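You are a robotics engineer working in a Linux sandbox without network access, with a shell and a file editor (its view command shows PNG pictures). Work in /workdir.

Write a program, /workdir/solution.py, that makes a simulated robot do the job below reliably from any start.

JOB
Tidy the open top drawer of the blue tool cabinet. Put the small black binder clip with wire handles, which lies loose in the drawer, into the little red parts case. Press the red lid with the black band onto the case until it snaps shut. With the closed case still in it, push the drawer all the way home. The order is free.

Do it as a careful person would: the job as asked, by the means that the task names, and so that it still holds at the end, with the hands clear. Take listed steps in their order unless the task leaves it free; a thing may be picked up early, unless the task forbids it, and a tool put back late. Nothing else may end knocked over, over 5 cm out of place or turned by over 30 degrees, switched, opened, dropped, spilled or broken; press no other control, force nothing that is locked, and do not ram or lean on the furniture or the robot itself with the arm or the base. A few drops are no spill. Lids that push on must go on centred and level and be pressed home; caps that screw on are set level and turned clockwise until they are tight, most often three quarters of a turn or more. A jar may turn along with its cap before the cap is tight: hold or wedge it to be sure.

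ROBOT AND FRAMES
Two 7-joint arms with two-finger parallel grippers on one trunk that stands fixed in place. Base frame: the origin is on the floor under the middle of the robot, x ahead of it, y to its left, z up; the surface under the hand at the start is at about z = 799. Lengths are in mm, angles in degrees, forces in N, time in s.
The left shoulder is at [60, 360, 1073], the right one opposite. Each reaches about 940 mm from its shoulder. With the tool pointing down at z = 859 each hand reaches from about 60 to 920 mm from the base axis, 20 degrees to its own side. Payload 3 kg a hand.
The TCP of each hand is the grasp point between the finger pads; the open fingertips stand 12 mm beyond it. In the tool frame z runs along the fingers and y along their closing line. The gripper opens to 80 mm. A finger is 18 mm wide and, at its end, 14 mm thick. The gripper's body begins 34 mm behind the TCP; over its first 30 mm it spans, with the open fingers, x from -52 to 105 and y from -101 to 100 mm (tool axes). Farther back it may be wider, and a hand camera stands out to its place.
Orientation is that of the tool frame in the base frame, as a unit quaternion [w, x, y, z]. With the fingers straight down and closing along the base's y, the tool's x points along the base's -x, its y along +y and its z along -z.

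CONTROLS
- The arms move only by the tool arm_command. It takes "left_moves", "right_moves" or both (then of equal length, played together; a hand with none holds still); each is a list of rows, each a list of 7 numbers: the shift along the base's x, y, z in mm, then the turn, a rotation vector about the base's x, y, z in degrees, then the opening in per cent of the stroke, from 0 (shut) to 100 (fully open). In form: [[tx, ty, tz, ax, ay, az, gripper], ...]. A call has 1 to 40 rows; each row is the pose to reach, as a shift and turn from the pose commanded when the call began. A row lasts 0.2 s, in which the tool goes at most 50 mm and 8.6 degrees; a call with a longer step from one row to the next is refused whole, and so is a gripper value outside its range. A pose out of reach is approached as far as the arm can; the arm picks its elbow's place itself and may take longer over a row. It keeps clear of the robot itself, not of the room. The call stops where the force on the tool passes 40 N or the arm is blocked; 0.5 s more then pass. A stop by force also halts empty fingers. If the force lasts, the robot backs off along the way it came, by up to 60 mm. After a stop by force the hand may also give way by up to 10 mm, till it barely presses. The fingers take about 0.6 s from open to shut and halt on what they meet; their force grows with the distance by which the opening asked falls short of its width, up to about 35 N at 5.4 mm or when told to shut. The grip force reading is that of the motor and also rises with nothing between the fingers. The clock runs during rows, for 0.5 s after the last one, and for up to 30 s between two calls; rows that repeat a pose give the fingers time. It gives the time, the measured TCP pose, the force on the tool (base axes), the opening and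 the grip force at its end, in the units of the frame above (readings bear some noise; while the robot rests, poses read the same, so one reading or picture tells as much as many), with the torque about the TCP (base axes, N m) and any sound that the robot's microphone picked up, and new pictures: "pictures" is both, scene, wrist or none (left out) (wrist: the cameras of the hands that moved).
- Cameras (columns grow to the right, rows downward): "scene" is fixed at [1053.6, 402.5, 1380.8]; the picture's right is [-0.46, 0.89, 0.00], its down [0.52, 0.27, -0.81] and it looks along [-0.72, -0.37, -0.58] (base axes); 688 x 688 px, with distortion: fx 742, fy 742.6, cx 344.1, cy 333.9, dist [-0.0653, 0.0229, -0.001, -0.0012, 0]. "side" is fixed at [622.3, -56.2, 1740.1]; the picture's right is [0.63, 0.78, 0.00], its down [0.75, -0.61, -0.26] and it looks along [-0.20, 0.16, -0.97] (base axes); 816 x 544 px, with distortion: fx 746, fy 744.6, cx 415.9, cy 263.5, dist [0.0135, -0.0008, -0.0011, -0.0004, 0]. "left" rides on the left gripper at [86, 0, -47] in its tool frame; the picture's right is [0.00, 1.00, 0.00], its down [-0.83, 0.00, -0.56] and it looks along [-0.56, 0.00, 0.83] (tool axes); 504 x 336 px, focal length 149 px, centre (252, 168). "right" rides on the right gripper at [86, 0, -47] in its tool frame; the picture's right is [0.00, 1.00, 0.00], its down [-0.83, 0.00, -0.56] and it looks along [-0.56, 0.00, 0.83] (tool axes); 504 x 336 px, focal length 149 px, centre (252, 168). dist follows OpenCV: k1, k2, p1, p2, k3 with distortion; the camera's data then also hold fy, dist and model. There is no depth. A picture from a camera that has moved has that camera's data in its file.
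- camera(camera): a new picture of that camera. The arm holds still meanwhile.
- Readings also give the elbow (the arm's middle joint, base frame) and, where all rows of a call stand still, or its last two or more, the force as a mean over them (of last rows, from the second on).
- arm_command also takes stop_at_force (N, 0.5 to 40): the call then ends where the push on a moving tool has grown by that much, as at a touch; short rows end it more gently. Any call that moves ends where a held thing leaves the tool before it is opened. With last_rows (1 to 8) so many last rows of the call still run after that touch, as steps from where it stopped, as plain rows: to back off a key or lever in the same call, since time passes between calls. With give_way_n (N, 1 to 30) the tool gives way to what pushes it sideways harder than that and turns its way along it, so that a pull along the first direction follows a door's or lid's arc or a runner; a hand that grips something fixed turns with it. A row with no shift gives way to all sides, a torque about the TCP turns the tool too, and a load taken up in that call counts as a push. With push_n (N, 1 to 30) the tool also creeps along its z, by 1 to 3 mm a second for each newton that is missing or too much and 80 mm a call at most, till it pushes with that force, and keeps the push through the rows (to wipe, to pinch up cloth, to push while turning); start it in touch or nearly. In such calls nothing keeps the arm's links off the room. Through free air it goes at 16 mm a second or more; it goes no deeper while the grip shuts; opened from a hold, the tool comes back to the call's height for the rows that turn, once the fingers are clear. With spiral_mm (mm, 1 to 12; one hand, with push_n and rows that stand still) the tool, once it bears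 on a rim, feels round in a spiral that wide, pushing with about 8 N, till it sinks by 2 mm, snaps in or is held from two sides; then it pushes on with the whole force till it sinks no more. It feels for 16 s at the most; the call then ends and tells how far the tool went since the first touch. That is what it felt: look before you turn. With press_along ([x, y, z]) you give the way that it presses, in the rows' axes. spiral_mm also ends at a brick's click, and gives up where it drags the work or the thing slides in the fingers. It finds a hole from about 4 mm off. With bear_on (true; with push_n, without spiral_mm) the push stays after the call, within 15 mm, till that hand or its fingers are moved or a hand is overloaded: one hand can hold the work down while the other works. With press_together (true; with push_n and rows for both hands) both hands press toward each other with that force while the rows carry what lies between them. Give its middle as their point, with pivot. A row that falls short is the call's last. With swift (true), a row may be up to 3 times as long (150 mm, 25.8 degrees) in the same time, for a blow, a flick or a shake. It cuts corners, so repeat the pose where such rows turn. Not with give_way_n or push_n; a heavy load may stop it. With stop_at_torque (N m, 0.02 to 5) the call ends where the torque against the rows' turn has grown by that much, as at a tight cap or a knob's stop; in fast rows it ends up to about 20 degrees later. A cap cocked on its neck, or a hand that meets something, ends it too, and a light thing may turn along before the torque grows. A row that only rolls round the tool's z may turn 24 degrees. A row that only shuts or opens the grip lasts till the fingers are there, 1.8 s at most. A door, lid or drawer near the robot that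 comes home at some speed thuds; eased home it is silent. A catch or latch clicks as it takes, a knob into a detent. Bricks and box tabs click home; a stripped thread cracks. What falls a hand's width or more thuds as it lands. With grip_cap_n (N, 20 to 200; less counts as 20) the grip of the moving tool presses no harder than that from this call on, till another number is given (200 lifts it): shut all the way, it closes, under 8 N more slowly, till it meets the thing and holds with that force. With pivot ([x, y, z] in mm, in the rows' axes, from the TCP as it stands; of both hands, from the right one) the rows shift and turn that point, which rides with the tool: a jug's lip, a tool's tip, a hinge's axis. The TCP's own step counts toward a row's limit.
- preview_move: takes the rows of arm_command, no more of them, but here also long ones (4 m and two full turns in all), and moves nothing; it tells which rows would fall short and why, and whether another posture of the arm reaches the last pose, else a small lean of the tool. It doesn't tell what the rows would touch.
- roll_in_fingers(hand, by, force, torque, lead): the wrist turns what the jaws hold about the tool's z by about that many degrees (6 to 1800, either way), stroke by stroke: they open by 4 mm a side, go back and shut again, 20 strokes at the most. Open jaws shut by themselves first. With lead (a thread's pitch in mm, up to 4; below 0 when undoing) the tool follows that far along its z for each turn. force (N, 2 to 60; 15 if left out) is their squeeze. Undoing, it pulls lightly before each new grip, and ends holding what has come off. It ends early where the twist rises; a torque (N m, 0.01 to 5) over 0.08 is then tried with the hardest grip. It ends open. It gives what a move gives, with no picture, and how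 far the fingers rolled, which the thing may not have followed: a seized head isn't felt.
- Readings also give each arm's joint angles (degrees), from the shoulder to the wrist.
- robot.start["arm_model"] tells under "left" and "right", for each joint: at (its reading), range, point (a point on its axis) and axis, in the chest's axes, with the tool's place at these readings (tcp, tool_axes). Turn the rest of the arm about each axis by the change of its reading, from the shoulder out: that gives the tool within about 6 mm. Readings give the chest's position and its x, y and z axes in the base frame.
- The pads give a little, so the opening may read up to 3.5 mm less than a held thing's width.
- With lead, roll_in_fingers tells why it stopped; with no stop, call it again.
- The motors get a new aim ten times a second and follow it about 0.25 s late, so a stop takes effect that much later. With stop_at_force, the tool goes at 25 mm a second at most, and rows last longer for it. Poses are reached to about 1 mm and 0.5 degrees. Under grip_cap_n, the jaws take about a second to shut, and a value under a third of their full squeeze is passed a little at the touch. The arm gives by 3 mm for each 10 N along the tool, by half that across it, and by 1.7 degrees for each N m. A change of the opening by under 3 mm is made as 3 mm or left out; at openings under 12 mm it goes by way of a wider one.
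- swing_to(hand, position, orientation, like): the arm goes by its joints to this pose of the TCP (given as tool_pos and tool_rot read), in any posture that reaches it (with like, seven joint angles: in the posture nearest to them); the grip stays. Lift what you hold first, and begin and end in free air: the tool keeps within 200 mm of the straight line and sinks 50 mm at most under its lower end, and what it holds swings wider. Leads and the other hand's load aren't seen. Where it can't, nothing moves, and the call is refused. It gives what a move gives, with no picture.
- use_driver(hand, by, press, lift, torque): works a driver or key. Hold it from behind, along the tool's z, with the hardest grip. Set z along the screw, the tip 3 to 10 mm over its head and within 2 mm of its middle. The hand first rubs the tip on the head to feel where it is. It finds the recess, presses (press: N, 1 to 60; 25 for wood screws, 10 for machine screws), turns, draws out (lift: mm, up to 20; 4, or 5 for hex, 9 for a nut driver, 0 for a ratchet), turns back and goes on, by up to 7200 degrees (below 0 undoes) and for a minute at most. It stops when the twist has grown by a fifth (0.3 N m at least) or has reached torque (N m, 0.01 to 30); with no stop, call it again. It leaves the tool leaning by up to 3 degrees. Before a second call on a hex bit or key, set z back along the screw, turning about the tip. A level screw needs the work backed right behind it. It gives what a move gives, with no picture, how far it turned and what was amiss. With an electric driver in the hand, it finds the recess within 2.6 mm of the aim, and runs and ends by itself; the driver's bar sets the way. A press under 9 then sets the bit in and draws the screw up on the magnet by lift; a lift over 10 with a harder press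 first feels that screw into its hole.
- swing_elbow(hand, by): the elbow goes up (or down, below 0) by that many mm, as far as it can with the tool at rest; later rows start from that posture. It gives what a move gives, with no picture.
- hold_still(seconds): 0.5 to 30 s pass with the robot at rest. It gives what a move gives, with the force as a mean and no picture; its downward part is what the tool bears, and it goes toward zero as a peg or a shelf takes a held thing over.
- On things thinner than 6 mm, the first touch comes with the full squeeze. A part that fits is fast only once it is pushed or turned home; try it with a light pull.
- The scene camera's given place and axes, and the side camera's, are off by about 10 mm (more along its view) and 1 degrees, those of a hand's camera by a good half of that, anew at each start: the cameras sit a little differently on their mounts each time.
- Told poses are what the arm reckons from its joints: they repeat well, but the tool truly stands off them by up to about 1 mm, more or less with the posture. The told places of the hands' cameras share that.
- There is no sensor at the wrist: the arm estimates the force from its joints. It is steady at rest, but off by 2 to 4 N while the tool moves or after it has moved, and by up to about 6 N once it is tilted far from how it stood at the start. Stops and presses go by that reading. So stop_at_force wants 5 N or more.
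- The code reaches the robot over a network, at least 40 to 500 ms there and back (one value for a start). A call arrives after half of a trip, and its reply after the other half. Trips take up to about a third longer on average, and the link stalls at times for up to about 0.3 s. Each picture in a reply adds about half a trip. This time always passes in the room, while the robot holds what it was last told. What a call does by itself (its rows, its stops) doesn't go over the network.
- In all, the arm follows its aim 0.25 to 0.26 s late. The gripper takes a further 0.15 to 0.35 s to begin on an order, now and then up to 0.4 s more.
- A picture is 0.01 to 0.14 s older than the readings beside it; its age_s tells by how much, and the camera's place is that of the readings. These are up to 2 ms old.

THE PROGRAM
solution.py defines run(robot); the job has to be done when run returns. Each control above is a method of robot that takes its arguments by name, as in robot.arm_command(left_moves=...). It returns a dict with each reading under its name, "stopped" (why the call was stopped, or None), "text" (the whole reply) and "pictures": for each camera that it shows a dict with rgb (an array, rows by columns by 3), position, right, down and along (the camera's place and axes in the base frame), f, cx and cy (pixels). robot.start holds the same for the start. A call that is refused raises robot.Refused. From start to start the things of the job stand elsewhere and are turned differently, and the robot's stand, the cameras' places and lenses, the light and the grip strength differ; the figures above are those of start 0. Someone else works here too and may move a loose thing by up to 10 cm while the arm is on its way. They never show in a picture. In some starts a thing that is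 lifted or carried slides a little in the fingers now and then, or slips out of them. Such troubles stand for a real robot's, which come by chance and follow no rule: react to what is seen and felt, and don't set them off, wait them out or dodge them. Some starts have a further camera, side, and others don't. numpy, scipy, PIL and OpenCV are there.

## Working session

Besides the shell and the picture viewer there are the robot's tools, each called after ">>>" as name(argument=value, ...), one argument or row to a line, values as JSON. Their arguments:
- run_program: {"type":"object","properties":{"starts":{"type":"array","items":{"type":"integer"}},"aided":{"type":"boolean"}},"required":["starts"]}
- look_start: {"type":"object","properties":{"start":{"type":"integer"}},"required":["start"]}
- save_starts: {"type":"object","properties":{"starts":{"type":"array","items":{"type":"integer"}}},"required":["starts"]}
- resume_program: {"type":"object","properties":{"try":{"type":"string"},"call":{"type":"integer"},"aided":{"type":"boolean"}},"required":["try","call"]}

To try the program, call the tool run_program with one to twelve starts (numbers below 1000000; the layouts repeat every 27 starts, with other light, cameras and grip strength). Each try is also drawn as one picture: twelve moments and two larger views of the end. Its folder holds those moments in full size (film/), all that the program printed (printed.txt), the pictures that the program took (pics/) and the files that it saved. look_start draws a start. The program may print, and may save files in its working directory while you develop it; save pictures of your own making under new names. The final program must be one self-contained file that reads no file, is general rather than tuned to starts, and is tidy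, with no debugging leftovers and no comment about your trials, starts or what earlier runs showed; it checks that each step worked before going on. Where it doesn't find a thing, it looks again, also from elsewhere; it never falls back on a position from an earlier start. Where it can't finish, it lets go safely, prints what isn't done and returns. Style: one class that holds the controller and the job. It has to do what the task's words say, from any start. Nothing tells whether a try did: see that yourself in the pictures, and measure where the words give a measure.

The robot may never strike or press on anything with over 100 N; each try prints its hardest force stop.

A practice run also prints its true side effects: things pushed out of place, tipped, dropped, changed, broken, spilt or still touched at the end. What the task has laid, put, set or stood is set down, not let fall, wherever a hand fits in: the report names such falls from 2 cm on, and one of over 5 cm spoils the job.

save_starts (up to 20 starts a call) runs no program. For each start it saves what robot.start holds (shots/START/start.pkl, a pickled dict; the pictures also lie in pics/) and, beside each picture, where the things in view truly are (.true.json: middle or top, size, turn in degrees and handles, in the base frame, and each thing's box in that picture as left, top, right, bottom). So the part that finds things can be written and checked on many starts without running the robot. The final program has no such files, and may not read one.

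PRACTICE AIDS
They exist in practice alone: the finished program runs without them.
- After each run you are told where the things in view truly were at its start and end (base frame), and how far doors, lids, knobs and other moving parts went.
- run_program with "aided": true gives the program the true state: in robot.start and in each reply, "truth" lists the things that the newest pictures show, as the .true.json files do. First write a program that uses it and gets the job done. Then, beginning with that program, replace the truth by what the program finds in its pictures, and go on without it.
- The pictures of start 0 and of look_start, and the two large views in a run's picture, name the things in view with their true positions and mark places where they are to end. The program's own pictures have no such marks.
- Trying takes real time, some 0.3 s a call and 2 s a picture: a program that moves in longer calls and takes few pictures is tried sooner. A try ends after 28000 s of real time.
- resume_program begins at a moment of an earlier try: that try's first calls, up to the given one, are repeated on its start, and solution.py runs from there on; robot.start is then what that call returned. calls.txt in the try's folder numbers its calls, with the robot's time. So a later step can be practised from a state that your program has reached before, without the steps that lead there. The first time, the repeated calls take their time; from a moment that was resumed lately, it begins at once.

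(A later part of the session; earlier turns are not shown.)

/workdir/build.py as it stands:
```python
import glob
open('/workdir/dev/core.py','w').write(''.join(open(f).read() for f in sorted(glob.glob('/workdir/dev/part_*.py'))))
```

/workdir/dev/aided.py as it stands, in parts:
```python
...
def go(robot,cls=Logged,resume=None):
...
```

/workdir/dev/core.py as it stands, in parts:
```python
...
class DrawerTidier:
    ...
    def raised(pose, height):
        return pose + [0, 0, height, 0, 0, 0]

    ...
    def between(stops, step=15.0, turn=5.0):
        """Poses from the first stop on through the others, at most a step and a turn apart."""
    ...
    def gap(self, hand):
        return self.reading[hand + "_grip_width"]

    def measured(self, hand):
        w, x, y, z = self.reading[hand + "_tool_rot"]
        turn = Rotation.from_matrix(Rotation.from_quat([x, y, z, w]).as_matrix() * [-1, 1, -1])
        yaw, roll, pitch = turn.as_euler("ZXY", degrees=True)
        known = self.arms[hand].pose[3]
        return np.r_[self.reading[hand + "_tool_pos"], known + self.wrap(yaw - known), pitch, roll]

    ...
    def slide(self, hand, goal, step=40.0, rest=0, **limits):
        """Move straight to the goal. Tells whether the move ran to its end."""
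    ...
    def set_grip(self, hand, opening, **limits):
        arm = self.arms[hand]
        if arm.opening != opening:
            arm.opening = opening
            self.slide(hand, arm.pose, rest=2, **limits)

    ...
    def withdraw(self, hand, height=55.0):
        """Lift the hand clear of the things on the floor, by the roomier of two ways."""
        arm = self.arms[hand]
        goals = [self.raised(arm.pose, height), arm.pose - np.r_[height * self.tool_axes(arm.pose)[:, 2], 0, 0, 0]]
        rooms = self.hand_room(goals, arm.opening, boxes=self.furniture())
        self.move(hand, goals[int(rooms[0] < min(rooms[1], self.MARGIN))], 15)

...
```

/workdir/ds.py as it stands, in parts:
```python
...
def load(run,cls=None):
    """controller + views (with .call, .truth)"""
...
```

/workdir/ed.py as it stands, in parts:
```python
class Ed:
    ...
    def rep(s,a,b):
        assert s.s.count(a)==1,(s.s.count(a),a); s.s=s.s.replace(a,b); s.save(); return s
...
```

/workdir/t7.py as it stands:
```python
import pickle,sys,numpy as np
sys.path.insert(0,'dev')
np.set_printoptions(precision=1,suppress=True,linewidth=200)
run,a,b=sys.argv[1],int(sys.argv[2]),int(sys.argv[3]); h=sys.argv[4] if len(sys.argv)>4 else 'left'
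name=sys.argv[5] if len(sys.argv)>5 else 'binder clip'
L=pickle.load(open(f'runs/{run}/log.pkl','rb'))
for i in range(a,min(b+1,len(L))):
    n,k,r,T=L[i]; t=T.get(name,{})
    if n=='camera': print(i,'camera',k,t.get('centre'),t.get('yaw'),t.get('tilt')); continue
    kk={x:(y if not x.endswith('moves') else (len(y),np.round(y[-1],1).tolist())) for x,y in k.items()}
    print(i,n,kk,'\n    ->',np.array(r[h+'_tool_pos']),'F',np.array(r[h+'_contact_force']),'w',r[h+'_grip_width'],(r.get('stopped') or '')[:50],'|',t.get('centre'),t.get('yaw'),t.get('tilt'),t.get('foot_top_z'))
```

```bash
cd /workdir && cat runs/022_start17/log.txt | cut -c1-170 | head -60; python3 t7.py 022_start17 60 85
```

```text
[0 t=0] drawer [532.9 108.1   0.  -45.3] 312
[26 t=52] found lid [ 130.8 -149.4   90.1]  0.85 err [2 0 0] z799 tilt 0
[28 t=57] found case [258.2 -34.2  73.4]  1.02 err [1 0 0] z799 tilt 0
[38 t=90] found clip [  78.   -26.4 -156. ] lying 0.49 err [1 0 2] z799 tilt 0
[38 t=90] surveyed [530.9 105.9   0.  -45. ] 309 11 home [258.2 -35.4 799.   74. ]
[46 t=104] OPEN WIDER True 351 371.0
[46 t=104] pick case left [245.7 -75.9 838.  -16.6   0.    0. ] w 3
[48 t=111]   conf case 1.03 err [-1 -1  0] z799 tilt 0
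[50 t=112]   conf case 1.02 err [-1 -1  0] z799 tilt 0
[53 t=117] set down [227.1 -74.5 838.  -26.    0.    0. ]
   [55] !! stopped in row 1 (left hand): the held thing left the tool; the commanded pose is now the measured one
[62 t=127] found case [247.4 -34.2  64.4]  1.02 err [-1 -1  0] z799 tilt 0
[62 t=127] drag clip [  78.   -26.4 -156. ] left [  83.7  -39.2  817.  -165.     0.     0. ] open 0.0 by [70.  0.  0.]
[64 t=133]   conf clip ['0.49', '0.50'] err [1 1 2] z799 tilt 0
[66 t=135]   conf clip ['0.50', '0.48'] err [1 1 2] z799 tilt 0
[80 t=159] found clip [  77.4  -27.7 -160. ] lying 0.50 0.23 0.21 err [ 0  0 -2] z799 tilt 0
[80 t=159] drag clip [  77.4  -27.7 -160. ] left [  82.2  -40.8  817.  -150.     0.     0. ] open 0.0 by [70.  0.  0.]
[84 t=174]   conf clip ['0.21', '0.52'] err [ 0  0 -2] z799 tilt 0
[86 t=176]   conf clip ['0.52', '0.57'] err [ 0  0 -2] z799 tilt 0
[100 t=200] found clip [  83.4  -27.7 -160. ] lying 0.48 0.23 0.21 err [-1  0 -2] z799 tilt 0
[100 t=200] drag clip [  83.4  -27.7 -160. ] left [  88.2  -40.8  817.  -150.     0.     0. ] open 0.0 by [70.  0.  0.]
[104 t=216]   conf clip ['0.21', '0.55'] err [-1  0 -2] z799 tilt 0
[106 t=218]   conf clip ['0.55', '0.58'] err [-1  0 -2] z799 tilt 0
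[119 t=241] found clip [  86.3  -28.6 -160. ] lying 0.53 0.22 0.18 err [-1 -1 -2] z799 tilt 0
[119 t=241] drag clip [  86.3  -28.6 -160. ] left [  91.   -41.8  817.  -150.     0.     0. ] open 0.0 by [65.8 23.9  0. ]
[123 t=256]   conf clip ['0.18', '0.53'] err [-1 -1 -2] z799 tilt 0
[125 t=258]   conf clip ['0.53', '0.52'] err [-1 -1 -2] z799 tilt 0
[141 t=293] found clip [ 141.8   -8.6 -158. ] lying 0.48 0.22 0.17 err [ 0 -1  0] z799 tilt 0
[141 t=293] pick clip left [134.6   9.1 815.4 -68.  -10.    0. ] w 32
[146 t=313]   conf clip ['0.17', '0.59'] err [ 0 -1  0] z799 tilt 0
[148 t=315]   conf clip ['0.59', '0.42'] err [ 0 -1  0] z799 tilt 0
Setback: the case cannot be reached with the clip in hand
[152 t=323] set down [134.6   9.1 815.4 -68.  -10.    0. ]
[164 t=355]   conf case 0.82 err [2 0 0] z799 tilt 0
[164 t=355] in case False lying 0.82 [799.0, 816.0]
[176 t=377] found clip [ 143.1   -7.2 -156. ] lying 0.56 0.28 0.16 err [ 2 -2  2] z799 tilt 0
[176 t=377] pinch0 clip [ 143.1   -7.2 -156. ] right [137.    6.5 812.5 114.    0.    0. ] open 60.0 by [30.6 25.7  0. ]
[182 t=404]   conf clip ['0.16', '0.57'] err [ 2 -2  2] z799 tilt 0
[184 t=406]   conf clip ['0.57', '0.54'] err [ 2 -2  2] z799 tilt 0
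[195 t=423]   conf case 0.67 err [1 1 0] z799 tilt 0
[195 t=423] in case False lying 0.67 [799.0, 816.0]
[208 t=454] found clip [ 173.1   20.4 -156. ] lying 0.56 0.25 0.15 err [ 0  0 -1] z799 tilt 0
[208 t=454] pick case right [228.9 -70.8 838.  -25.8   0.    0. ] w 3
[215 t=490]   conf case 1.03 err [ 1 -1  0] z799 tilt 0
[217 t=492]   conf case 1.02 err [1 0 0] z799 tilt 0
[220 t=497] set down [ 222.1 -101.2  838.   -16.     0.     0. ]
[229 t=509] found case [234.  -57.8  74.4]  1.02 err [1 0 0] z799 tilt 0
[229 t=509] pick clip right [165.8  36.8 814.  114.    0.    0. ] w 32
[231 t=511]   conf clip ['0.15', '0.55'] err [ 0  0 -1] z799 tilt 0
[233 t=513]   conf clip ['0.55', '0.49'] err [ 0  0 -1] z799 tilt 0
[238 t=521]   conf case 0.98 err [1 0 0] z799 tilt 0
[246 t=535]   conf case 1.01 err [ 2 -1  0] z799 tilt 0
[246 t=535] in case True lying 0.50 0.33 0.23 [803.0, 820.0]
[246 t=535] pick lid right [ 130.8 -149.4  814.    90.1    0.     0. ] w 52
[248 t=538]   conf lid 0.95 err [1 0 0] z799 tilt 0
[250 t=540]   conf lid 0.87 err [2 0 0] z799 tilt 0
[255 t=548]   conf case 1.01 err [1 0 0] z799 tilt 0
[255 t=548]   seat [233.8 -58.  855.7  74.3  -0.4   0. ] vs blind [-0.3  0.7  1.7]
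   [263] !! heard: snap
[264 t=562]   pressed True [-0.1 -0.1 -0.6]
60 camera {'camera': 'side'} [537.0, 61.0, 807.0] 157.0 0
61 arm_command {'left_moves': (17, [-28.6, 20.7, 9.7, -0.1, 0.0, -114.1, 100.0])} 
    -> [581.  -57.7 924.6] F [ 1.6 -0.7  0.6] w 80.0  | [537.0, 61.0, 807.0] 157.0 0 [799.0, 816.0]
62 camera {'camera': 'left'} [537.0, 61.0, 807.0] 157.0 0
63 arm_command {'left_moves': (5, [-47.9, 106.1, -42.0, 0.0, 0.0, -25.0, 0.0])} 
    -> [532.8  48.1 882.1] F [ 1.2 -1.   1.6] w 0.0  | [537.0, 61.0, 807.0] 157.0 0 [799.0, 816.0]
64 camera {'camera': 'left'} [537.0, 61.0, 807.0] 157.0 0
65 arm_command {'left_moves': (2, [0.0, 0.0, -35.8, 0.0, 0.0, 0.0, 0.0])} 
    -> [533.   48.5 846.1] F [ 1.4 -0.3  1.2] w 0.0  | [537.0, 61.0, 807.0] 157.0 0 [799.0, 816.0]
66 camera {'camera': 'left'} [537.0, 61.0, 807.0] 157.0 0
67 arm_command {'left_moves': (1, [0.0, 0.0, -17.2, 0.0, 0.0, 0.0, 0.0]), 'stop_at_force': 8} 
    -> [533.2  48.3 828.8] F [ 1.7 -0.9  1.7] w 0.0  | [537.0, 61.0, 807.0] 157.0 0 [799.0, 816.0]
68 arm_command {'left_moves': (9, [0.0, 0.0, -17.0, 0.0, 0.0, 0.0, 0.0]), 'stop_at_force': 5} 
    -> [533.5  48.3 818.4] F [ 2.5 -1.8  1.2] w 0.0 stopped in row 9 (left hand): the force on the too | [537.0, 61.0, 807.0] 157.0 0 [799.0, 815.0]
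69 arm_command {'left_moves': (12, [49.5, -49.5, -1.5, 0.0, 0.0, 0.0, 0.0]), 'stop_at_force': 20} 
    -> [582.3  -0.8 816.5] F [ 0.4 -0.8  1.4] w 0.0  | [537.0, 61.0, 807.0] 157.0 0 [799.0, 816.0]
70 arm_command {'left_moves': (4, [0.0, 0.0, 55.0, 0.0, 0.0, 0.0, 0.0])} 
    -> [582.4  -0.5 871.6] F [ 0.9 -1.6  2.3] w 0.0  | [537.0, 61.0, 807.0] 157.0 0 [799.0, 816.0]
71 camera {'camera': 'scene'} [537.0, 61.0, 807.0] 157.0 0
72 camera {'camera': 'left'} [537.0, 61.0, 807.0] 157.0 0
73 camera {'camera': 'side'} [537.0, 61.0, 807.0] 157.0 0
74 arm_command {'left_moves': (4, [-46.3, 62.3, 20.1, 0.0, 0.0, 4.8, 100.0])} 
    -> [536.4  61.4 891.7] F [ 1.2 -0.4  1.2] w 79.7  | [537.0, 61.0, 807.0] 157.0 0 [799.0, 816.0]
75 camera {'camera': 'left'} [537.0, 61.0, 807.0] 157.0 0
76 arm_command {'left_moves': (3, [0.0, 0.0, 70.0, 0.0, 0.0, 0.0, 100.0])} 
    -> [535.9  61.2 962.2] F [ 2.2 -1.2  0.4] w 79.7  | [537.0, 61.0, 807.0] 157.0 0 [799.0, 816.0]
77 arm_command {'left_moves': (20, [0.0, 0.0, -35.0, 0.0, 0.0, 140.0, 100.0])} 
    -> [536.2  61.4 926.4] F [ 1.7 -2.5  1.5] w 79.7  | [537.0, 61.0, 807.0] 157.0 0 [799.0, 816.0]
78 camera {'camera': 'left'} [537.0, 61.0, 807.0] 157.0 0
79 arm_command {'left_moves': (15, [-25.4, -17.8, -4.1, -4.4, -16.5, 99.4, 100.0])} 
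    -> [511.   43.4 922.6] F [ 2.1 -1.8 -0.6] w 79.7  | [537.0, 61.0, 807.0] 157.0 0 [799.0, 816.0]
80 camera {'camera': 'left'} [537.0, 61.0, 807.0] 157.0 0
81 arm_command {'left_moves': (24, [14.2, 3.7, 21.2, 12.0, 10.6, -166.6, 0.0])} 
    -> [524.7  47.4 944.3] F [ 1.  -0.7  1. ] w 0.0  | [537.0, 61.0, 807.0] 157.0 0 [799.0, 816.0]
82 arm_command {'left_moves': (9, [5.3, 1.4, 7.9, 1.2, -4.1, -62.7, 0.0])} 
    -> [530.1  49.3 951.8] F [-0.1 -1.7  0.9] w 0.0  | [537.0, 61.0, 807.0] 157.0 0 [799.0, 816.0]
83 arm_command {'left_moves': (5, [0.0, 0.0, -70.0, 0.0, 0.0, 0.0, 0.0])} 
    -> [530.5  48.9 881.3] F [ 0.7 -1.   3. ] w 0.0  | [537.0, 61.0, 807.0] 157.0 0 [799.0, 816.0]
84 camera {'camera': 'left'} [537.0, 61.0, 807.0] 157.0 0
85 arm_command {'left_moves': (3, [0.0, 0.0, -35.8, 0.0, 0.0, 0.0, 0.0])} 
    -> [529.8  49.  845.7] F [1.4 0.2 3.4] w 0.0  | [537.0, 61.0, 807.0] 157.0 0 [799.0, 816.0]
```

```bash
cd /workdir && grep -v "conf" runs/022_start12/log.txt | cut -c1-170 | head -50; python3 - <<'E'
import pickle,numpy as np
np.set_printoptions(precision=1,suppress=True,linewidth=200)
for run in ['022_start12','022_start17','022_start32','022_start34','022_start19','022_start18','022_start13']:
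    L=pickle.load(open(f'runs/{run}/log.pkl','rb'))
    print(run)
    for i,(n,k,r,T) in enumerate(L):
        if k.get('stop_at_force')==20:
            h='left' if 'left_moves' in k else 'right'
            p=L[i-1][2]; 
            j=i+1
            while L[j][0]!='camera': j+=1
            c0=np.array(L[i-3][3]['binder clip']['centre']); c1=np.array(L[j+2][3]['binder clip']['centre'])
            print(' ',i,'touch z',p[h+'_tool_pos'][2],'F',p[h+'_contact_force'][2],(p['stopped'] or '')[8:18],len(L[i-1][1][h+'_moves']),'| end z',r[h+'_tool_pos'][2],np.array(r[h+'_contact_force']),(r['stopped'] or '')[8:18],'moved',round(np.linalg.norm((c1-c0)[:2])),'of',round(np.linalg.norm(k[h+'_moves'][-1][:2])))
E
```

```text
[0 t=0] drawer [493.3 141.8   0.  -45.1] 311
[28 t=64] found lid [ 131.4 -150.4   90.1]  0.85 err [-2  1  0] z799 tilt 0
[34 t=84] found case [183.2  44.1  29.5]  1.02 err [-1 -1 -1] z799 tilt 0
[44 t=121] found clip [48.5 41.   2. ] lying 0.49 err [-2  2  0] z799 tilt 0
[44 t=121] surveyed [492.6 143.    0.  -45.1] 312 12 home [183.1  43.7 799.   29.5]
[44 t=121] drag clip [48.5 41.   2. ] left [ 70.   96.6 819.9 -30.   30.    0. ] open 80.0 by [76.6 64.3  0. ]
Setback: no clear way to park the left hand
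[76 t=203] found clip [51.1 42.1  4. ] lying 0.55 0.28 0.14 err [-1  0  2] z799 tilt 0
[76 t=203] drag clip [51.1 42.1  4. ] left [ 72.1  97.7 819.9 -30.   30.    0. ] open 80.0 by [76.6 64.3  0. ]
[102 t=284] found clip [51.5 42.   4. ] lying 0.47 0.20 0.18 err [-2  0  2] z799 tilt 0
[102 t=284] drag clip [51.5 42.   4. ] left [ 72.5  97.6 819.9 -30.   30.    0. ] open 80.0 by [76.6 64.3  0. ]
[123 t=343] found clip [51.5 42.   4. ] lying 0.42 0.18 0.15 err [-2  0  2] z799 tilt 0
[123 t=343] drag clip [51.5 42.   4. ] left [ 80.7  80.2 820.9 -45.   15.    0. ] open 80.0 by [76.6 64.3  0. ]
[148 t=417] found clip [51.5 42.   2. ] lying 0.51 0.23 0.19 err [-2  0  0] z799 tilt 0
[148 t=417] drag clip [51.5 42.   2. ] left [  37.1  100.9  819.9 -165.   -30.     0. ] open 80.0 by [76.6 64.3  0. ]
[171 t=486] found clip [52.5 43.   2. ] lying 0.45 0.16 0.14 err [-2  1  1] z799 tilt 0
[171 t=486] drag clip [52.5 43.   2. ] left [ 81.3  94.2 818.9 -45.   15.    0. ] open 80.0 by [76.6 64.3  0. ]
[195 t=559] found clip [53.5 42.   0. ] lying 0.43 0.15 0.15 err [-2  0 -1] z799 tilt 0
[195 t=559] drag clip [53.5 42.   0. ] left [ 82.8  93.2 818.9 -45.   15.    0. ] open 80.0 by [76.6 64.3  0. ]
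[221 t=634] found clip [53.5 42.   2. ] lying 0.52 0.23 0.16 err [-2  0  1] z799 tilt 0
[221 t=634] drag clip [53.5 42.   2. ] right [ 82.7  80.2 820.9 -45.   15.    0. ] open 80.0 by [76.6 64.3  0. ]
[244 t=698] found clip [53.5 43.   2. ] lying 0.64 0.28 0.14 err [-1  0  1] z799 tilt 0
[244 t=698] drag clip [53.5 43.   2. ] left [ 83.2  68.2 823.9 -45.   15.    0. ] open 80.0 by [76.6 64.3  0. ]
[268 t=771] found clip [53.5 43.   2. ] lying 0.44 0.25 0.11 err [-1  1  1] z799 tilt 0
[268 t=771] drag clip [53.5 43.   2. ] left [  49.8   56.1  819.6 -165.   -24.     0. ] open 0.0 by [76.6 64.3  0. ]
[279 t=793] NOT FOUND clip  lying ['0.29', '0.12'] 
[291 t=835] found clip [53.5 43.   2. ] lying 0.49 0.19 0.18 err [-2  1  1] z799 tilt 0
[291 t=835] drag clip [53.5 43.   2. ] left [ 82.3  94.2 818.9 -45.   15.    0. ] open 80.0 by [76.6 64.3  0. ]
[318 t=915] found clip [59.5 46.   2. ] lying 0.54 0.28 0.18 err [-2  0  1] z799 tilt 0
[318 t=915] drag clip [59.5 46.   2. ] left [ 88.3  97.2 818.9 -45.   15.    0. ] open 80.0 by [76.6 64.3  0. ]
[341 t=978] found clip [60.5 46.   2. ] lying 0.56 0.25 0.12 err [-2  1  1] z799 tilt 0
[341 t=978] drag clip [60.5 46.   2. ] left [  57.1   58.3  819.6 -150.   -24.     0. ] open 0.0 by [76.6 64.3  0. ]
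[353 t=1004] NOT FOUND clip  lying ['0.26', '0.11'] 
[366 t=1046] found clip [61.1 45.1  0. ] lying 0.55 0.30 0.15 err [-2  0 -1] z799 tilt 0
[366 t=1046] drag clip [61.1 45.1  0. ] left [ 90.4  96.3 818.9 -45.   15.    0. ] open 80.0 by [76.6 64.3  0. ]
[388 t=1107] found clip [64.5 47.  -2. ] lying 0.58 0.25 0.15 err [-1 -1 -3] z799 tilt 0
[388 t=1107] drag clip [64.5 47.  -2. ] left [105.7  84.5 817.  -60.    0.    0. ] open 80.0 by [76.6 64.3  0. ]
[411 t=1169] found clip [63.5 49.   0. ] lying 0.59 0.25 0.21 err [-2  2 -1] z799 tilt 0
[411 t=1169] drag clip [63.5 49.   0. ] right [ 63.5  63.  817.  165.    0.    0. ] open 0.0 by [76.6 64.3  0. ]
[433 t=1226] found clip [65.5 50.   2. ] lying 0.56 0.26 0.16 err [-2  1  1] z799 tilt 0
[433 t=1226] drag clip [65.5 50.   2. ] left [  65.   64.  817. -165.    0.    0.] open 0.0 by [53.6 45.   0. ]
[456 t=1287] found clip [67.5 49.   0. ] lying 0.58 0.29 0.23 err [-1  0 -1] z799 tilt 0
[456 t=1287] drag clip [67.5 49.   0. ] left [100.7  96.2 817.  -45.    0.    0. ] open 80.0 by [53.6 45.   0. ]
[480 t=1354] found clip [71.5 54.   2. ] lying 0.49 0.25 0.14 err [-2  0  1] z799 tilt 0
[480 t=1354] drag clip [71.5 54.   2. ] left [111.7  91.5 817.  -60.    0.    0. ] open 80.0 by [53.6 45.   0. ]
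[500 t=1404] found clip [72.5 54.   2. ] lying 0.52 0.27 0.15 err [-2  0  1] z799 tilt 0
[500 t=1404] drag clip [72.5 54.   2. ] left [101.3 105.2 818.9 -45.   15.    0. ] open 80.0 by [53.6 45.   0. ]
[520 t=1453] found clip [73.5 54.   0. ] lying 0.50 0.24 0.15 err [-1 -1 -1] z799 tilt 0
[520 t=1453] drag clip [73.5 54.   0. ] left [117.5  85.6 818.9 -75.   15.    0. ] open 80.0 by [53.6 45.   0. ]
[541 t=1509] found clip [73.5 54.   2. ] lying 0.42 0.17 0.12 err [-1 -1  1] z799 tilt 0
022_start12
  54 touch z 819.7 F 0.6 in row 9 ( 9 | end z 818.3 [-0.9  0.6 -1.4]  moved 2 of 100
  86 touch z 820.0 F -0.1 in row 9 ( 9 | end z 817.7 [-0.6  0.  -0.8]  moved 1 of 100
  110 touch z 819.7 F 0.3 in row 8 ( 9 | end z 818.7 [ 0.3  0.5 -0.3]  moved 0 of 100
  133 touch z 820.3 F 0.5 in row 9 ( 9 | end z 818.4 [-0.6  0.7 -0.1]  moved 0 of 100
  159 touch z 819.6 F -1.6 in row 9 ( 9 | end z 817.6 [-1.2  0.6 -1.8]  moved 1 of 100
  181 touch z 818.3 F 0.8 in row 9 ( 9 | end z 816.2 [-0.1  1.2 -1.3]  moved 0 of 100
  205 touch z 818.7 F -0.1 in row 9 ( 9 | end z 816.8 [ 0.4  0.1 -1.4]  moved 0 of 100
  230 touch z 821.5 F 0.1 in row 9 ( 9 | end z 820.2 [ 0.2  0.6 -2.1]  moved 0 of 100
  251 touch z 825.2 F -0.1 in row 8 ( 9 | end z 824.2 [-0.4  0.3 -1. ]  moved 1 of 100
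  275 touch z 820.3 F -1.1 in row 9 ( 9 | end z 819.2 [-1.7  0.2 -1.5]  moved 1 of 100
  301 touch z 818.4 F -0.4 in row 9 ( 9 | end z 816.7 [-0.7 -0.1 -0.8]  moved 6 of 100
  329 touch z 818.7 F -0.5 in row 9 ( 9 | end z 816.9 [-2.   0.2 -1.4]  moved 1 of 100
  349 touch z 820.2 F -0.4 in row 9 ( 9 | end z 818.6 [-1.8  0.7 -0.8]  moved 0 of 100
  376 touch z 818.4 F -1.5 in row 9 ( 9 | end z 816.4 [-0.7  0.2 -0.8]  moved 2 of 100
  396 touch z 817.9 F -0.5 in row 8 ( 9 | end z 815.9 [-1.7  0.1 -0.5]  moved 2 of 100
  419 touch z 817.9 F -0.7 in row 9 ( 9 | end z 816.5 [ 0.2  0.6 -1.3]  moved 2 of 100
  441 touch z 818.1 F -0.1 in row 8 ( 9 | end z 816.6 [-1.3  0.1 -0.1]  moved 1 of 70
  467 touch z 817.8 F 0.4 in row 9 ( 9 | end z 815.6 [-0.6 -0.4  0. ]  moved 7 of 70
  488 touch z 817.4 F -0.1 in row 9 ( 9 | end z 815.7 [-1.7 -0.8  0.5]  moved 1 of 70
  508 touch z 818.7 F -0.1 in row 9 ( 9 | end z 816.8 [-1.3  0.2 -1.6]  moved 0 of 70
  527 touch z 818.2 F 0.1 in row 9 ( 9 | end z 816.5 [-1.2  0.9 -1. ]  moved 0 of 70
  548 touch z 818.2 F 1.2 in row 8 ( 9 | end z 816.5 [ 0.7  0.3 -1.2]  moved 1 of 70
  570 touch z 822.0 F -0.7 in row 7 ( 9 | end z 820.2 [-0.3  0.8 -1.1]  moved 0 of 70
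  594 touch z 818.3 F 0.6 in row 8 ( 9 | end z 816.9 [ 0.1 -0.3  0.5]  moved 2 of 70
  625 touch z 821.3 F 0.5 in row 7 ( 9 | end z 819.8 [-0.4 -0.4 -1.4]  moved 0 of 70
  650 touch z 817.7 F 0.2 in row 9 ( 9 | end z 815.6 [-0.3  1.3 -0.6]  moved 1 of 70
  671 touch z 827.5 F -0.6 in row 7 ( 9 | end z 825.8 [ 1.7  0.2 -0.3]  moved 1 of 70
  694 touch z 817.4 F -0.7 in row 9 ( 9 | end z 815.5 [-0.5  0.3  0.3]  moved 0 of 70
  714 touch z 817.3 F -0.4 in row 9 ( 9 | end z 816.1 [-0.9  0.8 -0.1]  moved 1 of 70
  741 touch z 817.1 F -0.8 in row 9 ( 9 | end z 815.1 [-1.3  0.8 -1.6]  moved 2 of 70
  769 touch z 817.7 F -0.3 in row 9 ( 9 | end z 816.2 [-0.9 -1.6 -1.5]  moved 0 of 70
  788 touch z 819.8 F -1.1 in row 9 ( 9 | end z 817.9 [-2.5 -0.1 -1. ]  moved 0 of 70
  807 touch z 819.8 F -0.1 in row 8 ( 9 | end z 818.3 [-1.5  1.  -1.5]  moved 0 of 70
  833 touch z 817.3 F -0.8 in row 9 ( 9 | end z 815.0 [-1.3 -0.5 -2.3]  moved 1 of 70
  852 touch z 818.3 F -0.7 in row 9 ( 9 | end z 816.2 [-0.5 -0.2 -1.7]  moved 0 of 70
  873 touch z 817.3 F -1.6 in row 9 ( 9 | end z 815.3 [-0.4 -0.9 -2. ]  moved 18 of 70
  894 touch z 817.3 F -0.4 in row 9 ( 9 | end z 815.3 [-0.8 -0.2 -0.3]  moved 1 of 70
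  919 touch z 817.8 F -1.2 in row 9 ( 9 | end z 816.5 [-0.9 -1.1 -1.7]  moved 1 of 70
  939 touch z 817.4 F 0.4 in row 9 ( 9 | end z 815.8 [-0.5  0.  -1.7]  moved 0 of 70
  958 touch z 823.3 F -1.1 in row 7 ( 9 | end z 821.6 [-1.   0.1 -0.8]  moved 0 of 70
  977 touch z 818.0 F 1.1 in row 9 ( 9 | end z 816.1 [-1.1 -0.2 -0.9]  moved 0 of 70
  997 touch z 818.2 F -0.6 in row 8 ( 9 | end z 816.1 [-1.4  0.8 -1.5]  moved 0 of 70
  1018 touch z 817.5 F 0.1 in row 8 ( 9 | end z 815.5 [-0.1  0.3 -0.7]  moved 0 of 70
  1044 touch z 817.4 F -0.2 in row 9 ( 9 | end z 815.2 [-0.3  0.9 -1.3]  moved 0 of 70
  1061 touch z 818.2 F -1.1 in row 8 ( 9 | end z 816.7 [-0.3 -0.3 -2.6]  moved 1 of 70
  1087 touch z 817.9 F 0.2 in row 9 ( 9 | end z 815.8 [-0.8  0.3 -2.2]  moved 2 of 70Traceback (most recent call last):
  File "<stdin>", line 11, in <module>
IndexError: list index out of range
```

```bash
cd /workdir && cat dev/exp_drag.py; cat fake.py; cat t45.py
```

```text
from aided import *
class Truth(Logged):
    def true(s,name):
        t=s.robot.T[[k for k,v in NAMES.items() if v==name][0]]
        yaw=t['yaw']+(180 if t['tilt']>150 else 0)
        return np.array([*t['centre'][:2],799,yaw])
    def setup(s):
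        d=s.robot.T['top tool cabinet drawer']; yaw=round(np.degrees(np.arctan2(-d['axis'][1],-d['axis'][0]))/15)*15.
        s.drawer=np.r_[np.array([*d['centre'][:2],0])+s.turned((-103,0,0),yaw),yaw]; s.face=d['now']-18.5
        for n in('case','lid','clip'): s.things[n]=s.true(n)
class Exp(Truth):
    def confirm(s,name,view): s.things[name]=s.true(name); return s.things[name]
    def look(s,cam): s.note(s.robot.hold_still(seconds=0.5))
    def place_clip(s,u,v,yaw):
        for _ in range(3):
            try:
                s.setup(); goal=np.r_[s.from_frame(s.drawer,(u,v,799)),s.drawer[3]+yaw]; p=s.things['clip']
                if np.linalg.norm((p-goal)[:2])<12 and abs(s.wrap(p[3]-goal[3]))<8: return
                goal[3]=p[3]+s.wrap(goal[3]-p[3])
                for g in s.plan_grips('clip'):
                    if s.plan_set_down('clip',g,p,[goal],[0]): break
                st=s.pick_up('clip',g,25); s.set_down(s.plan_set_down('clip',g,st,[goal],[0]))
            except RuntimeError as e: print(e); s.free_hands()
    def run(s):
        C=[]
        for pitch,side,spots in((-25,0,((6,-16,14),(12,-21,16),(0,14,6))),(-25,1,((6,-16,14),(12,-21,16))),(45,0,((6,-16,14),(0,14,6))),(58,0,((0,-16,14),))):
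            for spot in spots:
                for depth,step in((1.5,6),(4,3)): C.append((pitch,side,spot,depth,step))
        for pitch,side,spot,depth,step in C:
            s.place_clip(125,20,0) if pitch<0 else s.place_clip(130,-10,90)
            s.setup(); place=s.things['clip']; opts=[]
            for sd in((1,-1) if side else (0,)):
                way=s.turned((25,0,0),place[3]); yaw=place[3]+(0 if pitch>0 else 180)
                pose=np.r_[s.from_frame(place,spot),yaw,pitch,0]
                pose[:3]-=s.tool_axes(pose)@(-9*np.sign(pitch),sd*47,12)
                opts.append(SimpleNamespace(pose=pose,opening=80*side,onward=[np.r_[way,0,0,0]],cost=0))
            plan=s.best(opts,touch=('clip','floor'),rise=30)
            if plan is None: print(pitch,side,spot,'no plan'); continue
            s.approach(plan); s.set_grip(plan.hand,plan.opening); h=plan.hand; arm=s.arms[h]
            s.slide(h,s.raised(plan.pose,10),stop_at_force=8)
            t=not s.slide(h,s.raised(plan.pose,-8),2,stop_at_force=5); z=arm.pose[2]-plan.pose[2]
            s.slide(h,s.raised(arm.pose,-depth)); F=s.reading[h+'_contact_force'][2]; p0=s.true('clip')
            ok=s.slide(h,arm.pose+plan.onward[0],step,stop_at_force=25); p1=s.true('clip')
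            d=s.into_frame(p0,p1[:3])
            print('pitch',pitch,'side',side,spot[:2],'depth',depth,'| z %.1f F %.1f moved %.0f %.0f turn %.0f tilt %d'%(z,F,abs(d[0]),d[1],s.wrap(p1[3]-p0[3]),s.robot.T['binder clip']['tilt']),'' if t and ok else (t,ok),'lean',np.round(s.tool_axes(plan.pose)[:,2]@plan.onward[0][:3]/25,1))
            s.withdraw(h,40)
"""kinematic stand-in for offline planning tests"""
from t20 import *
class Offline(DrawerTidier):
    def slide(s,hand,goal,step=40.,rest=0,**k):
        arm=s.arms[hand]; j=s.joints(hand); P=s.between([arm.pose,goal],8,3); tr=s.follow(hand,j,np.vstack([P,[goal]*3]))
        if tr is None: raise RuntimeError('IK')
        r=dict(s.reading); r[hand+'_joint angles']=tr[-1]; r[hand+'_tool_pos']=goal[:3]; x,y,z,w=Rotation.from_matrix(s.tool_axes(goal)).as_quat(); r[hand+'_tool_rot']=[w,x,y,z]; r[hand+'_grip_width']=arm.opening; r['stopped']=None
        s.reading=r; arm.pose=np.array(goal); arm.parked=False; return True
    def look(s,cam):
        p=s.measured(cam); return SimpleNamespace(position=p[:3]+s.tool_axes(p)@s.HAND_CAMERA)
def offline(k,cls=Offline):
    c0,S,t=st(k); c=cls(c0.robot); c.drawer=t['drawer'].copy(); c.face=t['face']
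    for n in('case','lid','clip'): c.things[n]=t[n]*[1,1,0,1]+[0,0,799,0]
    c.case_home=np.r_[c.into_frame(c.drawer,c.things['case'][:3]),c.things['case'][3]-c.drawer[3]]
    list(c.tour()); return c
def at(c,u,v,yaw): return np.r_[c.from_frame(c.drawer,(u,v,799)),c.drawer[3]+yaw]

def restore(run,call,cls=Offline):
    r=R(); r.start=pickle.load(open(f'runs/{run}/log.pkl','rb'))[0][2]; c=cls(r); S=pickle.load(open(f'runs/{run}/states.pkl','rb'))
    vars(c).update(S[max(k for k in S if k<=call)]); return c
def from_log(run,call,cls=Offline):
    L=pickle.load(open(f'runs/{run}/log.pkl','rb')); r=R(); r.start=L[0][2]; c=cls(r)
    for n,k,x,T in L[:call+1]:
        if 'left_tool_pos' in x: c.reading=x
    t=truth(c,T); c.drawer,c.face=t['drawer'],t['face']
    for n in('case','lid','clip'): c.things[n]=t[n]
    for h,a in c.arms.items():
        a.pose=c.measured(h); a.pose=c.aimed(h,a.pose)[0]; a.opening=c.gap(h); a.parked=abs(a.pose[1])>440 and a.pose[2]>1100
    return c
def where(c,p): return np.r_[c.into_frame(c.drawer,p[:3]),c.wrap(p[3]-c.drawer[3]),p[4:]]
from fake import *
class M(Offline):
    def close_in(s,name,plan):
        tip=plan.pose[:3]
        raise StopIteration('%s %s cost %d hand %s pitch %d open %d'%('drag' if plan.pinch is None else 'pinch%d'%plan.pinch,plan.hand,plan.cost,round(s.wrap(plan.pose[3]-s.drawer[3])),plan.pose[4],plan.opening))
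    def shift_case(s,away_from=None): raise StopIteration('.')
c=offline(int(sys.argv[1]),M)
for u,v,yaw in((16,64,166),(17,64,0),(27,64,90),(27,64,-90),(30,100,45),(30,100,135),(38,128,-160),(29,261,60),(30,255,-120),(150,283,90),(150,273,0),(150,273,180)):
    c.things['clip']=at(c,u,v,yaw); c.draws=0; t0=time.time()
    try: c.draw_out('clip')
    except (StopIteration,RuntimeError) as e: print(u,v,yaw,e,round(time.time()-t0))
```

```bash
cd /workdir && cat ed.py && python3 - <<'E'
from ed import Ed
e=Ed('3_job')
e.between('''        if self.slide(hand, self.raised(pose, 12 if plan.pinch is None else 5), stop_at_force=8):''','''        self.withdraw(hand)
        return True

    def draw_out''','''        shift = np.r_[shift, 0, 0, 0]
        if self.slide(hand, self.raised(pose, 5), 15, stop_at_force=8):
            self.slide(hand, self.raised(pose, -5), 2, stop_at_force=5)
            if plan.pinch is None:
                bearing = dict(push_n=7, press_along=[0, 0, -1])
                self.slide(hand, arm.pose, rest=6, **bearing)
                self.slide(hand, arm.pose + shift, 5, **bearing)
                self.slide(hand, self.raised(arm.pose, 8))
                arm.pose = self.measured(hand)
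            else:
                self.slide(hand, self.raised(arm.pose, 0.7))
                self.set_grip(hand, plan.pinch, grip_cap_n=20)
                if self.gap(hand) > 2:
                    self.slide(hand, self.raised(arm.pose + shift, 3), 10, stop_at_force=15)
                self.set_grip(hand, plan.opening, grip_cap_n=200)
''')
E
python3 build.py; sed -n '/def drag/,/def draw_out/p' dev/core.py
cat > solution.py <<'E'
import sys; sys.path.insert(0,'/workdir/dev')
import aided
class C(aided.Logged):
    def step(s):
        s.n=getattr(s,'n',0)+1
        if s.n>4: raise KeyboardInterrupt
        return super().step()
    def run(s):
        try: super().run()
        except KeyboardInterrupt: pass
def run(robot): aided.go(robot,C,resume=('022_start12',44))
E
python3 -c "
import pickle;print(list(pickle.load(open('runs/022_start12/states.pkl','rb')))[:8])" 2>&1 | tail -1; cd dev && python3 -c "
import pickle;print(list(pickle.load(open('../runs/022_start12/states.pkl','rb')))[:8])"; sed -n 40,50p ../runs/022_start12/calls.txt | cut -c1-100
```

```text
class Ed:
    def __init__(s,part): 
        import glob; s.p=glob.glob(f'/workdir/dev/*{part}*.py')[0]; s.s=open(s.p).read()
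    def rep(s,a,b):
        assert s.s.count(a)==1,(s.s.count(a),a); s.s=s.s.replace(a,b); s.save(); return s
    def between(s,a,b,new):
        i=s.s.index(a); j=s.s.index(b,i); s.s=s.s[:i]+new+s.s[j:]; s.save(); return s
    def save(s): open(s.p,'w').write(s.s)
    def drag(self, name, options, shifts):
        """Move a thing over the floor by the first shift that one of the options allows. Tells whether one did."""
        for shift in shifts:
            for option in options:
                option.onward = [np.r_[shift, 0, 0, 0]]
            plan = self.best(options, touch=(name, "floor"), rise=65, tries=12)
            if plan is not None:
                break
        else:
            return False
        hand, arm = plan.hand, self.arms[plan.hand]
        pose = self.close_in(name, plan)
        del self.things[name]
        shift = np.r_[shift, 0, 0, 0]
        if self.slide(hand, self.raised(pose, 5), 15, stop_at_force=8):
            self.slide(hand, self.raised(pose, -5), 2, stop_at_force=5)
            if plan.pinch is None:
                bearing = dict(push_n=7, press_along=[0, 0, -1])
                self.slide(hand, arm.pose, rest=6, **bearing)
                self.slide(hand, arm.pose + shift, 5, **bearing)
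                self.slide(hand, self.raised(arm.pose, 8))
                arm.pose = self.measured(hand)
            else:
                self.slide(hand, self.raised(arm.pose, 0.7))
                self.set_grip(hand, plan.pinch, grip_cap_n=20)
                if self.gap(hand) > 2:
                    self.slide(hand, self.raised(arm.pose + shift, 3), 10, stop_at_force=15)
                self.set_grip(hand, plan.opening, grip_cap_n=200)
        self.withdraw(hand)
        return True

    def draw_out(self, name):
[0, 55, 63, 87, 111, 134, 160, 182]
[0, 55, 63, 87, 111, 134, 160, 182]
40 107.9 s arm_command
41 112.8 s arm_command
42 118.5 s arm_command
43 121.2 s arm_command
44 121.6 s camera
45 131.3 s arm_command
46 134.0 s arm_command
47 137.3 s arm_command
48 139.2 s arm_command
49 139.7 s camera
50 141.9 s arm_command
```

```bash
cd /workdir && python3 - <<'E'
from ed import Ed
e=Ed('3_job')
e.rep('if self.slide(hand, self.raised(pose, 5), 15, stop_at_force=8):','if self.slide(hand, self.raised(pose, 12 if plan.pinch is None else 5), stop_at_force=8):')
E
python3 build.py; sed -i "s/'022_start12',44/'022_start12',87/" solution.py
```

```text
(no output)
```

>>> resume_program(
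  try="022_start12",
  call=87,
  aided=true,
)

```text
start 12: the program ran to its end; ended at 413 s after 76 calls; force stops 0; side effects: none; picture: runs/023_start12/film.png
truly, at the start (base frame, mm): binder clip middle [558.0, 136.0, 807.0], turned -43.0 degrees; red fuse case middle [654.0, 45.0, 819.0], turned -15.0 degrees; top tool cabinet drawer middle [566.0, 70.0, 841.0], slid to 330.0 (shut 0.0, open 375.0); lab oven heat dial middle [593.0, -183.0, 1032.0], turned to 0.0 degrees (shut 0.0, open 270.0); fuse case lid middle [481.0, -57.0, 806.0], turned 45.0 degrees; lab oven door middle [716.0, -85.0, 1315.0], turned to 0.0 degrees (shut 0.0, open 110.0)
truly, at the end (base frame, mm): binder clip middle [647.0, 43.0, 811.0], turned 77.0 degrees; red fuse case middle [653.0, 38.0, 819.0], turned -16.0 degrees; top tool cabinet drawer middle [566.0, 70.0, 841.0], slid to 329.9 (shut 0.0, open 375.0); fuse case lid middle [653.0, 38.0, 846.0], turned 164.0 degrees; lab oven heat dial middle [593.0, -183.0, 1032.0], turned to 0.0 degrees (shut 0.0, open 270.0); second tool cabinet drawer middle [800.0, -163.0, 694.0], slid to 0.0 (shut 0.0, open 375.0); lab oven door middle [716.0, -85.0, 1315.0], turned to 0.0 degrees (shut 0.0, open 110.0)
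truly, parts that move: top tool cabinet drawer slides from 0 (shut) to 375 (open) mm: 330 at the start, 329.9 to 330 on the way, 329.9 at the end; lab oven heat dial turns from 0 (shut) to 270 (open) degrees: 0 at the start, 0 to 0 on the way, 0 at the end; lab oven door turns from 0 (shut) to 110 (open) degrees: 0 at the start, 0 to 0 on the way, 0 at the end; second tool cabinet drawer slides from 0 (shut) to 375 (open) mm: 0 at the start, 0 to 0 on the way, 0 at the end
[76 t=412] found lid [187.8  38.4  29.4]  0.87 err [-1 -1  0] z839 tilt 0 | setbacks 0 leant 0 cpu 20 s
```

```bash
cd /workdir && cut -c1-150 runs/023_start12/log.txt; python3 t7.py 023_start12 16 30 | cut -c1-200
```

```text
[15 t=285] found clip [51.5 43.   2. ] lying 0.46 0.19 0.14 err [-2  1  0] z799 tilt 0
[15 t=285] drag clip [51.5 43.   2. ] left [ 73.   98.6 819.9 -30.   30.    0. ] open 80.0 by [76.6 64.3  0. ]
[18 t=296]   conf clip ['0.14', '0.33'] err [-2  1  0] z799 tilt 0
[20 t=299]   conf clip ['0.33', '0.18'] err [-2  1  0] z799 tilt 0
[36 t=336] found clip [128.5 106.    4. ] lying 0.52 0.24 0.15 err [-2  0  2] z799 tilt 0
[36 t=336] pick clip left [129.7  89.1 815.4 -86.  -10.    0. ] w 32
[38 t=341]   conf clip ['0.15', '0.48'] err [-2  0  2] z799 tilt 0
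[40 t=344]   conf clip ['0.48', '0.43'] err [-2  0  2] z799 tilt 0
[45 t=356]   conf case 1.01 err [-2  0 -1] z799 tilt 0
[53 t=372]   conf case 1.02 err [-1  1  0] z799 tilt 0
[53 t=372] in case True lying 0.55 0.21 0.16 [803.0, 820.0]
[53 t=372] pick lid left [ 131.4 -150.4  814.   -89.9    0.     0. ] w 52
[55 t=376]   conf lid 0.83 err [-1  1  0] z799 tilt 0
[57 t=378]   conf lid 0.80 err [-1  1  0] z799 tilt 0
[62 t=389]   conf case 1.01 err [-1  0  0] z799 tilt 0
[62 t=389]   seat [183.7  44.1 854.3  29.4  -0.1   0. ] vs blind [0.9 0.  0.3]
   [69] !! heard: snap
[70 t=404]   pressed True [ 0.6 -1.1  0.6]
[76 t=412] found lid [187.8  38.4  29.4]  0.87 err [-1 -1  0] z839 tilt 0
16 arm_command {'left_moves': (17, [33.3, -6.3, 22.6, 40.0, -33.7, 103.5, 100.0])} 
    -> [622.7 127.8 945.2] F [-0.6  1.3 -1.2] w 80.0  | [561.0, 136.0, 807.0] -43.0 0 [799.0, 816.0]
17 arm_command {'left_moves': (3, [-9.0, 33.8, -60.6, 0.0, 0.0, 0.0, 100.0])} 
    -> [613.9 161.4 884.4] F [-0.7  1.3 -1. ] w 80.0  | [561.0, 136.0, 807.0] -43.0 0 [799.0, 816.0]
18 camera {'camera': 'left'} [561.0, 136.0, 807.0] -43.0 0
19 arm_command {'left_moves': (2, [0.0, 0.0, -35.8, 0.0, 0.0, 0.0, 100.0])} 
    -> [613.9 161.3 849.3] F [-1.   0.3 -0.1] w 80.0  | [561.0, 136.0, 807.0] -43.0 0 [799.0, 816.0]
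20 camera {'camera': 'left'} [561.0, 136.0, 807.0] -43.0 0
21 arm_command {'left_moves': (1, [0.0, 0.0, -17.2, 0.0, 0.0, 0.0, 100.0]), 'stop_at_force': 8} 
    -> [613.6 161.  831.9] F [-0.2  1.8 -1.5] w 80.0  | [561.0, 136.0, 807.0] -43.0 0 [799.0, 816.0]
22 arm_command {'left_moves': (9, [0.0, 0.0, -17.0, 0.0, 0.0, 0.0, 100.0]), 'stop_at_force': 5} 
    -> [614.  161.3 819.7] F [-0.3  1.3  0.6] w 80.0 stopped in row 8 (left hand): the force on the too | [561.0, 136.0, 807.0] -43.0 0 [799.0, 815.0]
23 arm_command {'left_moves': (7, [0.0, 0.0, 0.0, 0.0, 0.0, 0.0, 100.0]), 'push_n': 7, 'press_along': [0, 0, -1]} 
    -> [614.4 161.3 819.1] F [-2.1  2.7  7.8] w 80.0  | [561.0, 136.0, 807.0] -43.0 0 [799.0, 815.0]
24 arm_command {'left_moves': (21, [99.6, -8.9, 0.0, 0.0, 0.0, 0.0, 100.0]), 'push_n': 7, 'press_along': [0, 0, -1]} 
    -> [714.  151.7 819. ] F [-1.1  0.9  6.8] w 80.0  | [661.0, 126.0, 807.0] -43.0 0 [799.0, 815.0]
25 arm_command {'left_moves': (1, [0.0, 0.0, 8.0, 0.0, 0.0, 0.0, 100.0])} 
    -> [713.4 152.3 822.6] F [-0.5  1.2 -1.7] w 80.0  | [660.0, 127.0, 807.0] -43.0 0 [799.0, 816.0]
26 arm_command {'left_moves': (4, [0.0, 0.0, 55.0, 0.0, 0.0, 0.0, 100.0])} 
    -> [713.5 152.3 877.8] F [-0.2  1.3 -0.9] w 80.0  | [660.0, 127.0, 807.0] -43.0 0 [799.0, 816.0]
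27 camera {'camera': 'scene'} [660.0, 127.0, 807.0] -43.0 0
28 camera {'camera': 'left'} [660.0, 127.0, 807.0] -43.0 0
29 camera {'camera': 'side'} [660.0, 127.0, 807.0] -43.0 0
30 arm_command {'left_moves': (5, [-53.6, -24.2, 14.4, -29.8, -5.0, -10.0, 100.0])} 
    -> [660.  127.2 892.8] F [-0.4 -0.6 -0.8] w 80.0  | [660.0, 127.0, 807.0] -43.0 0 [799.0, 816.0]
```

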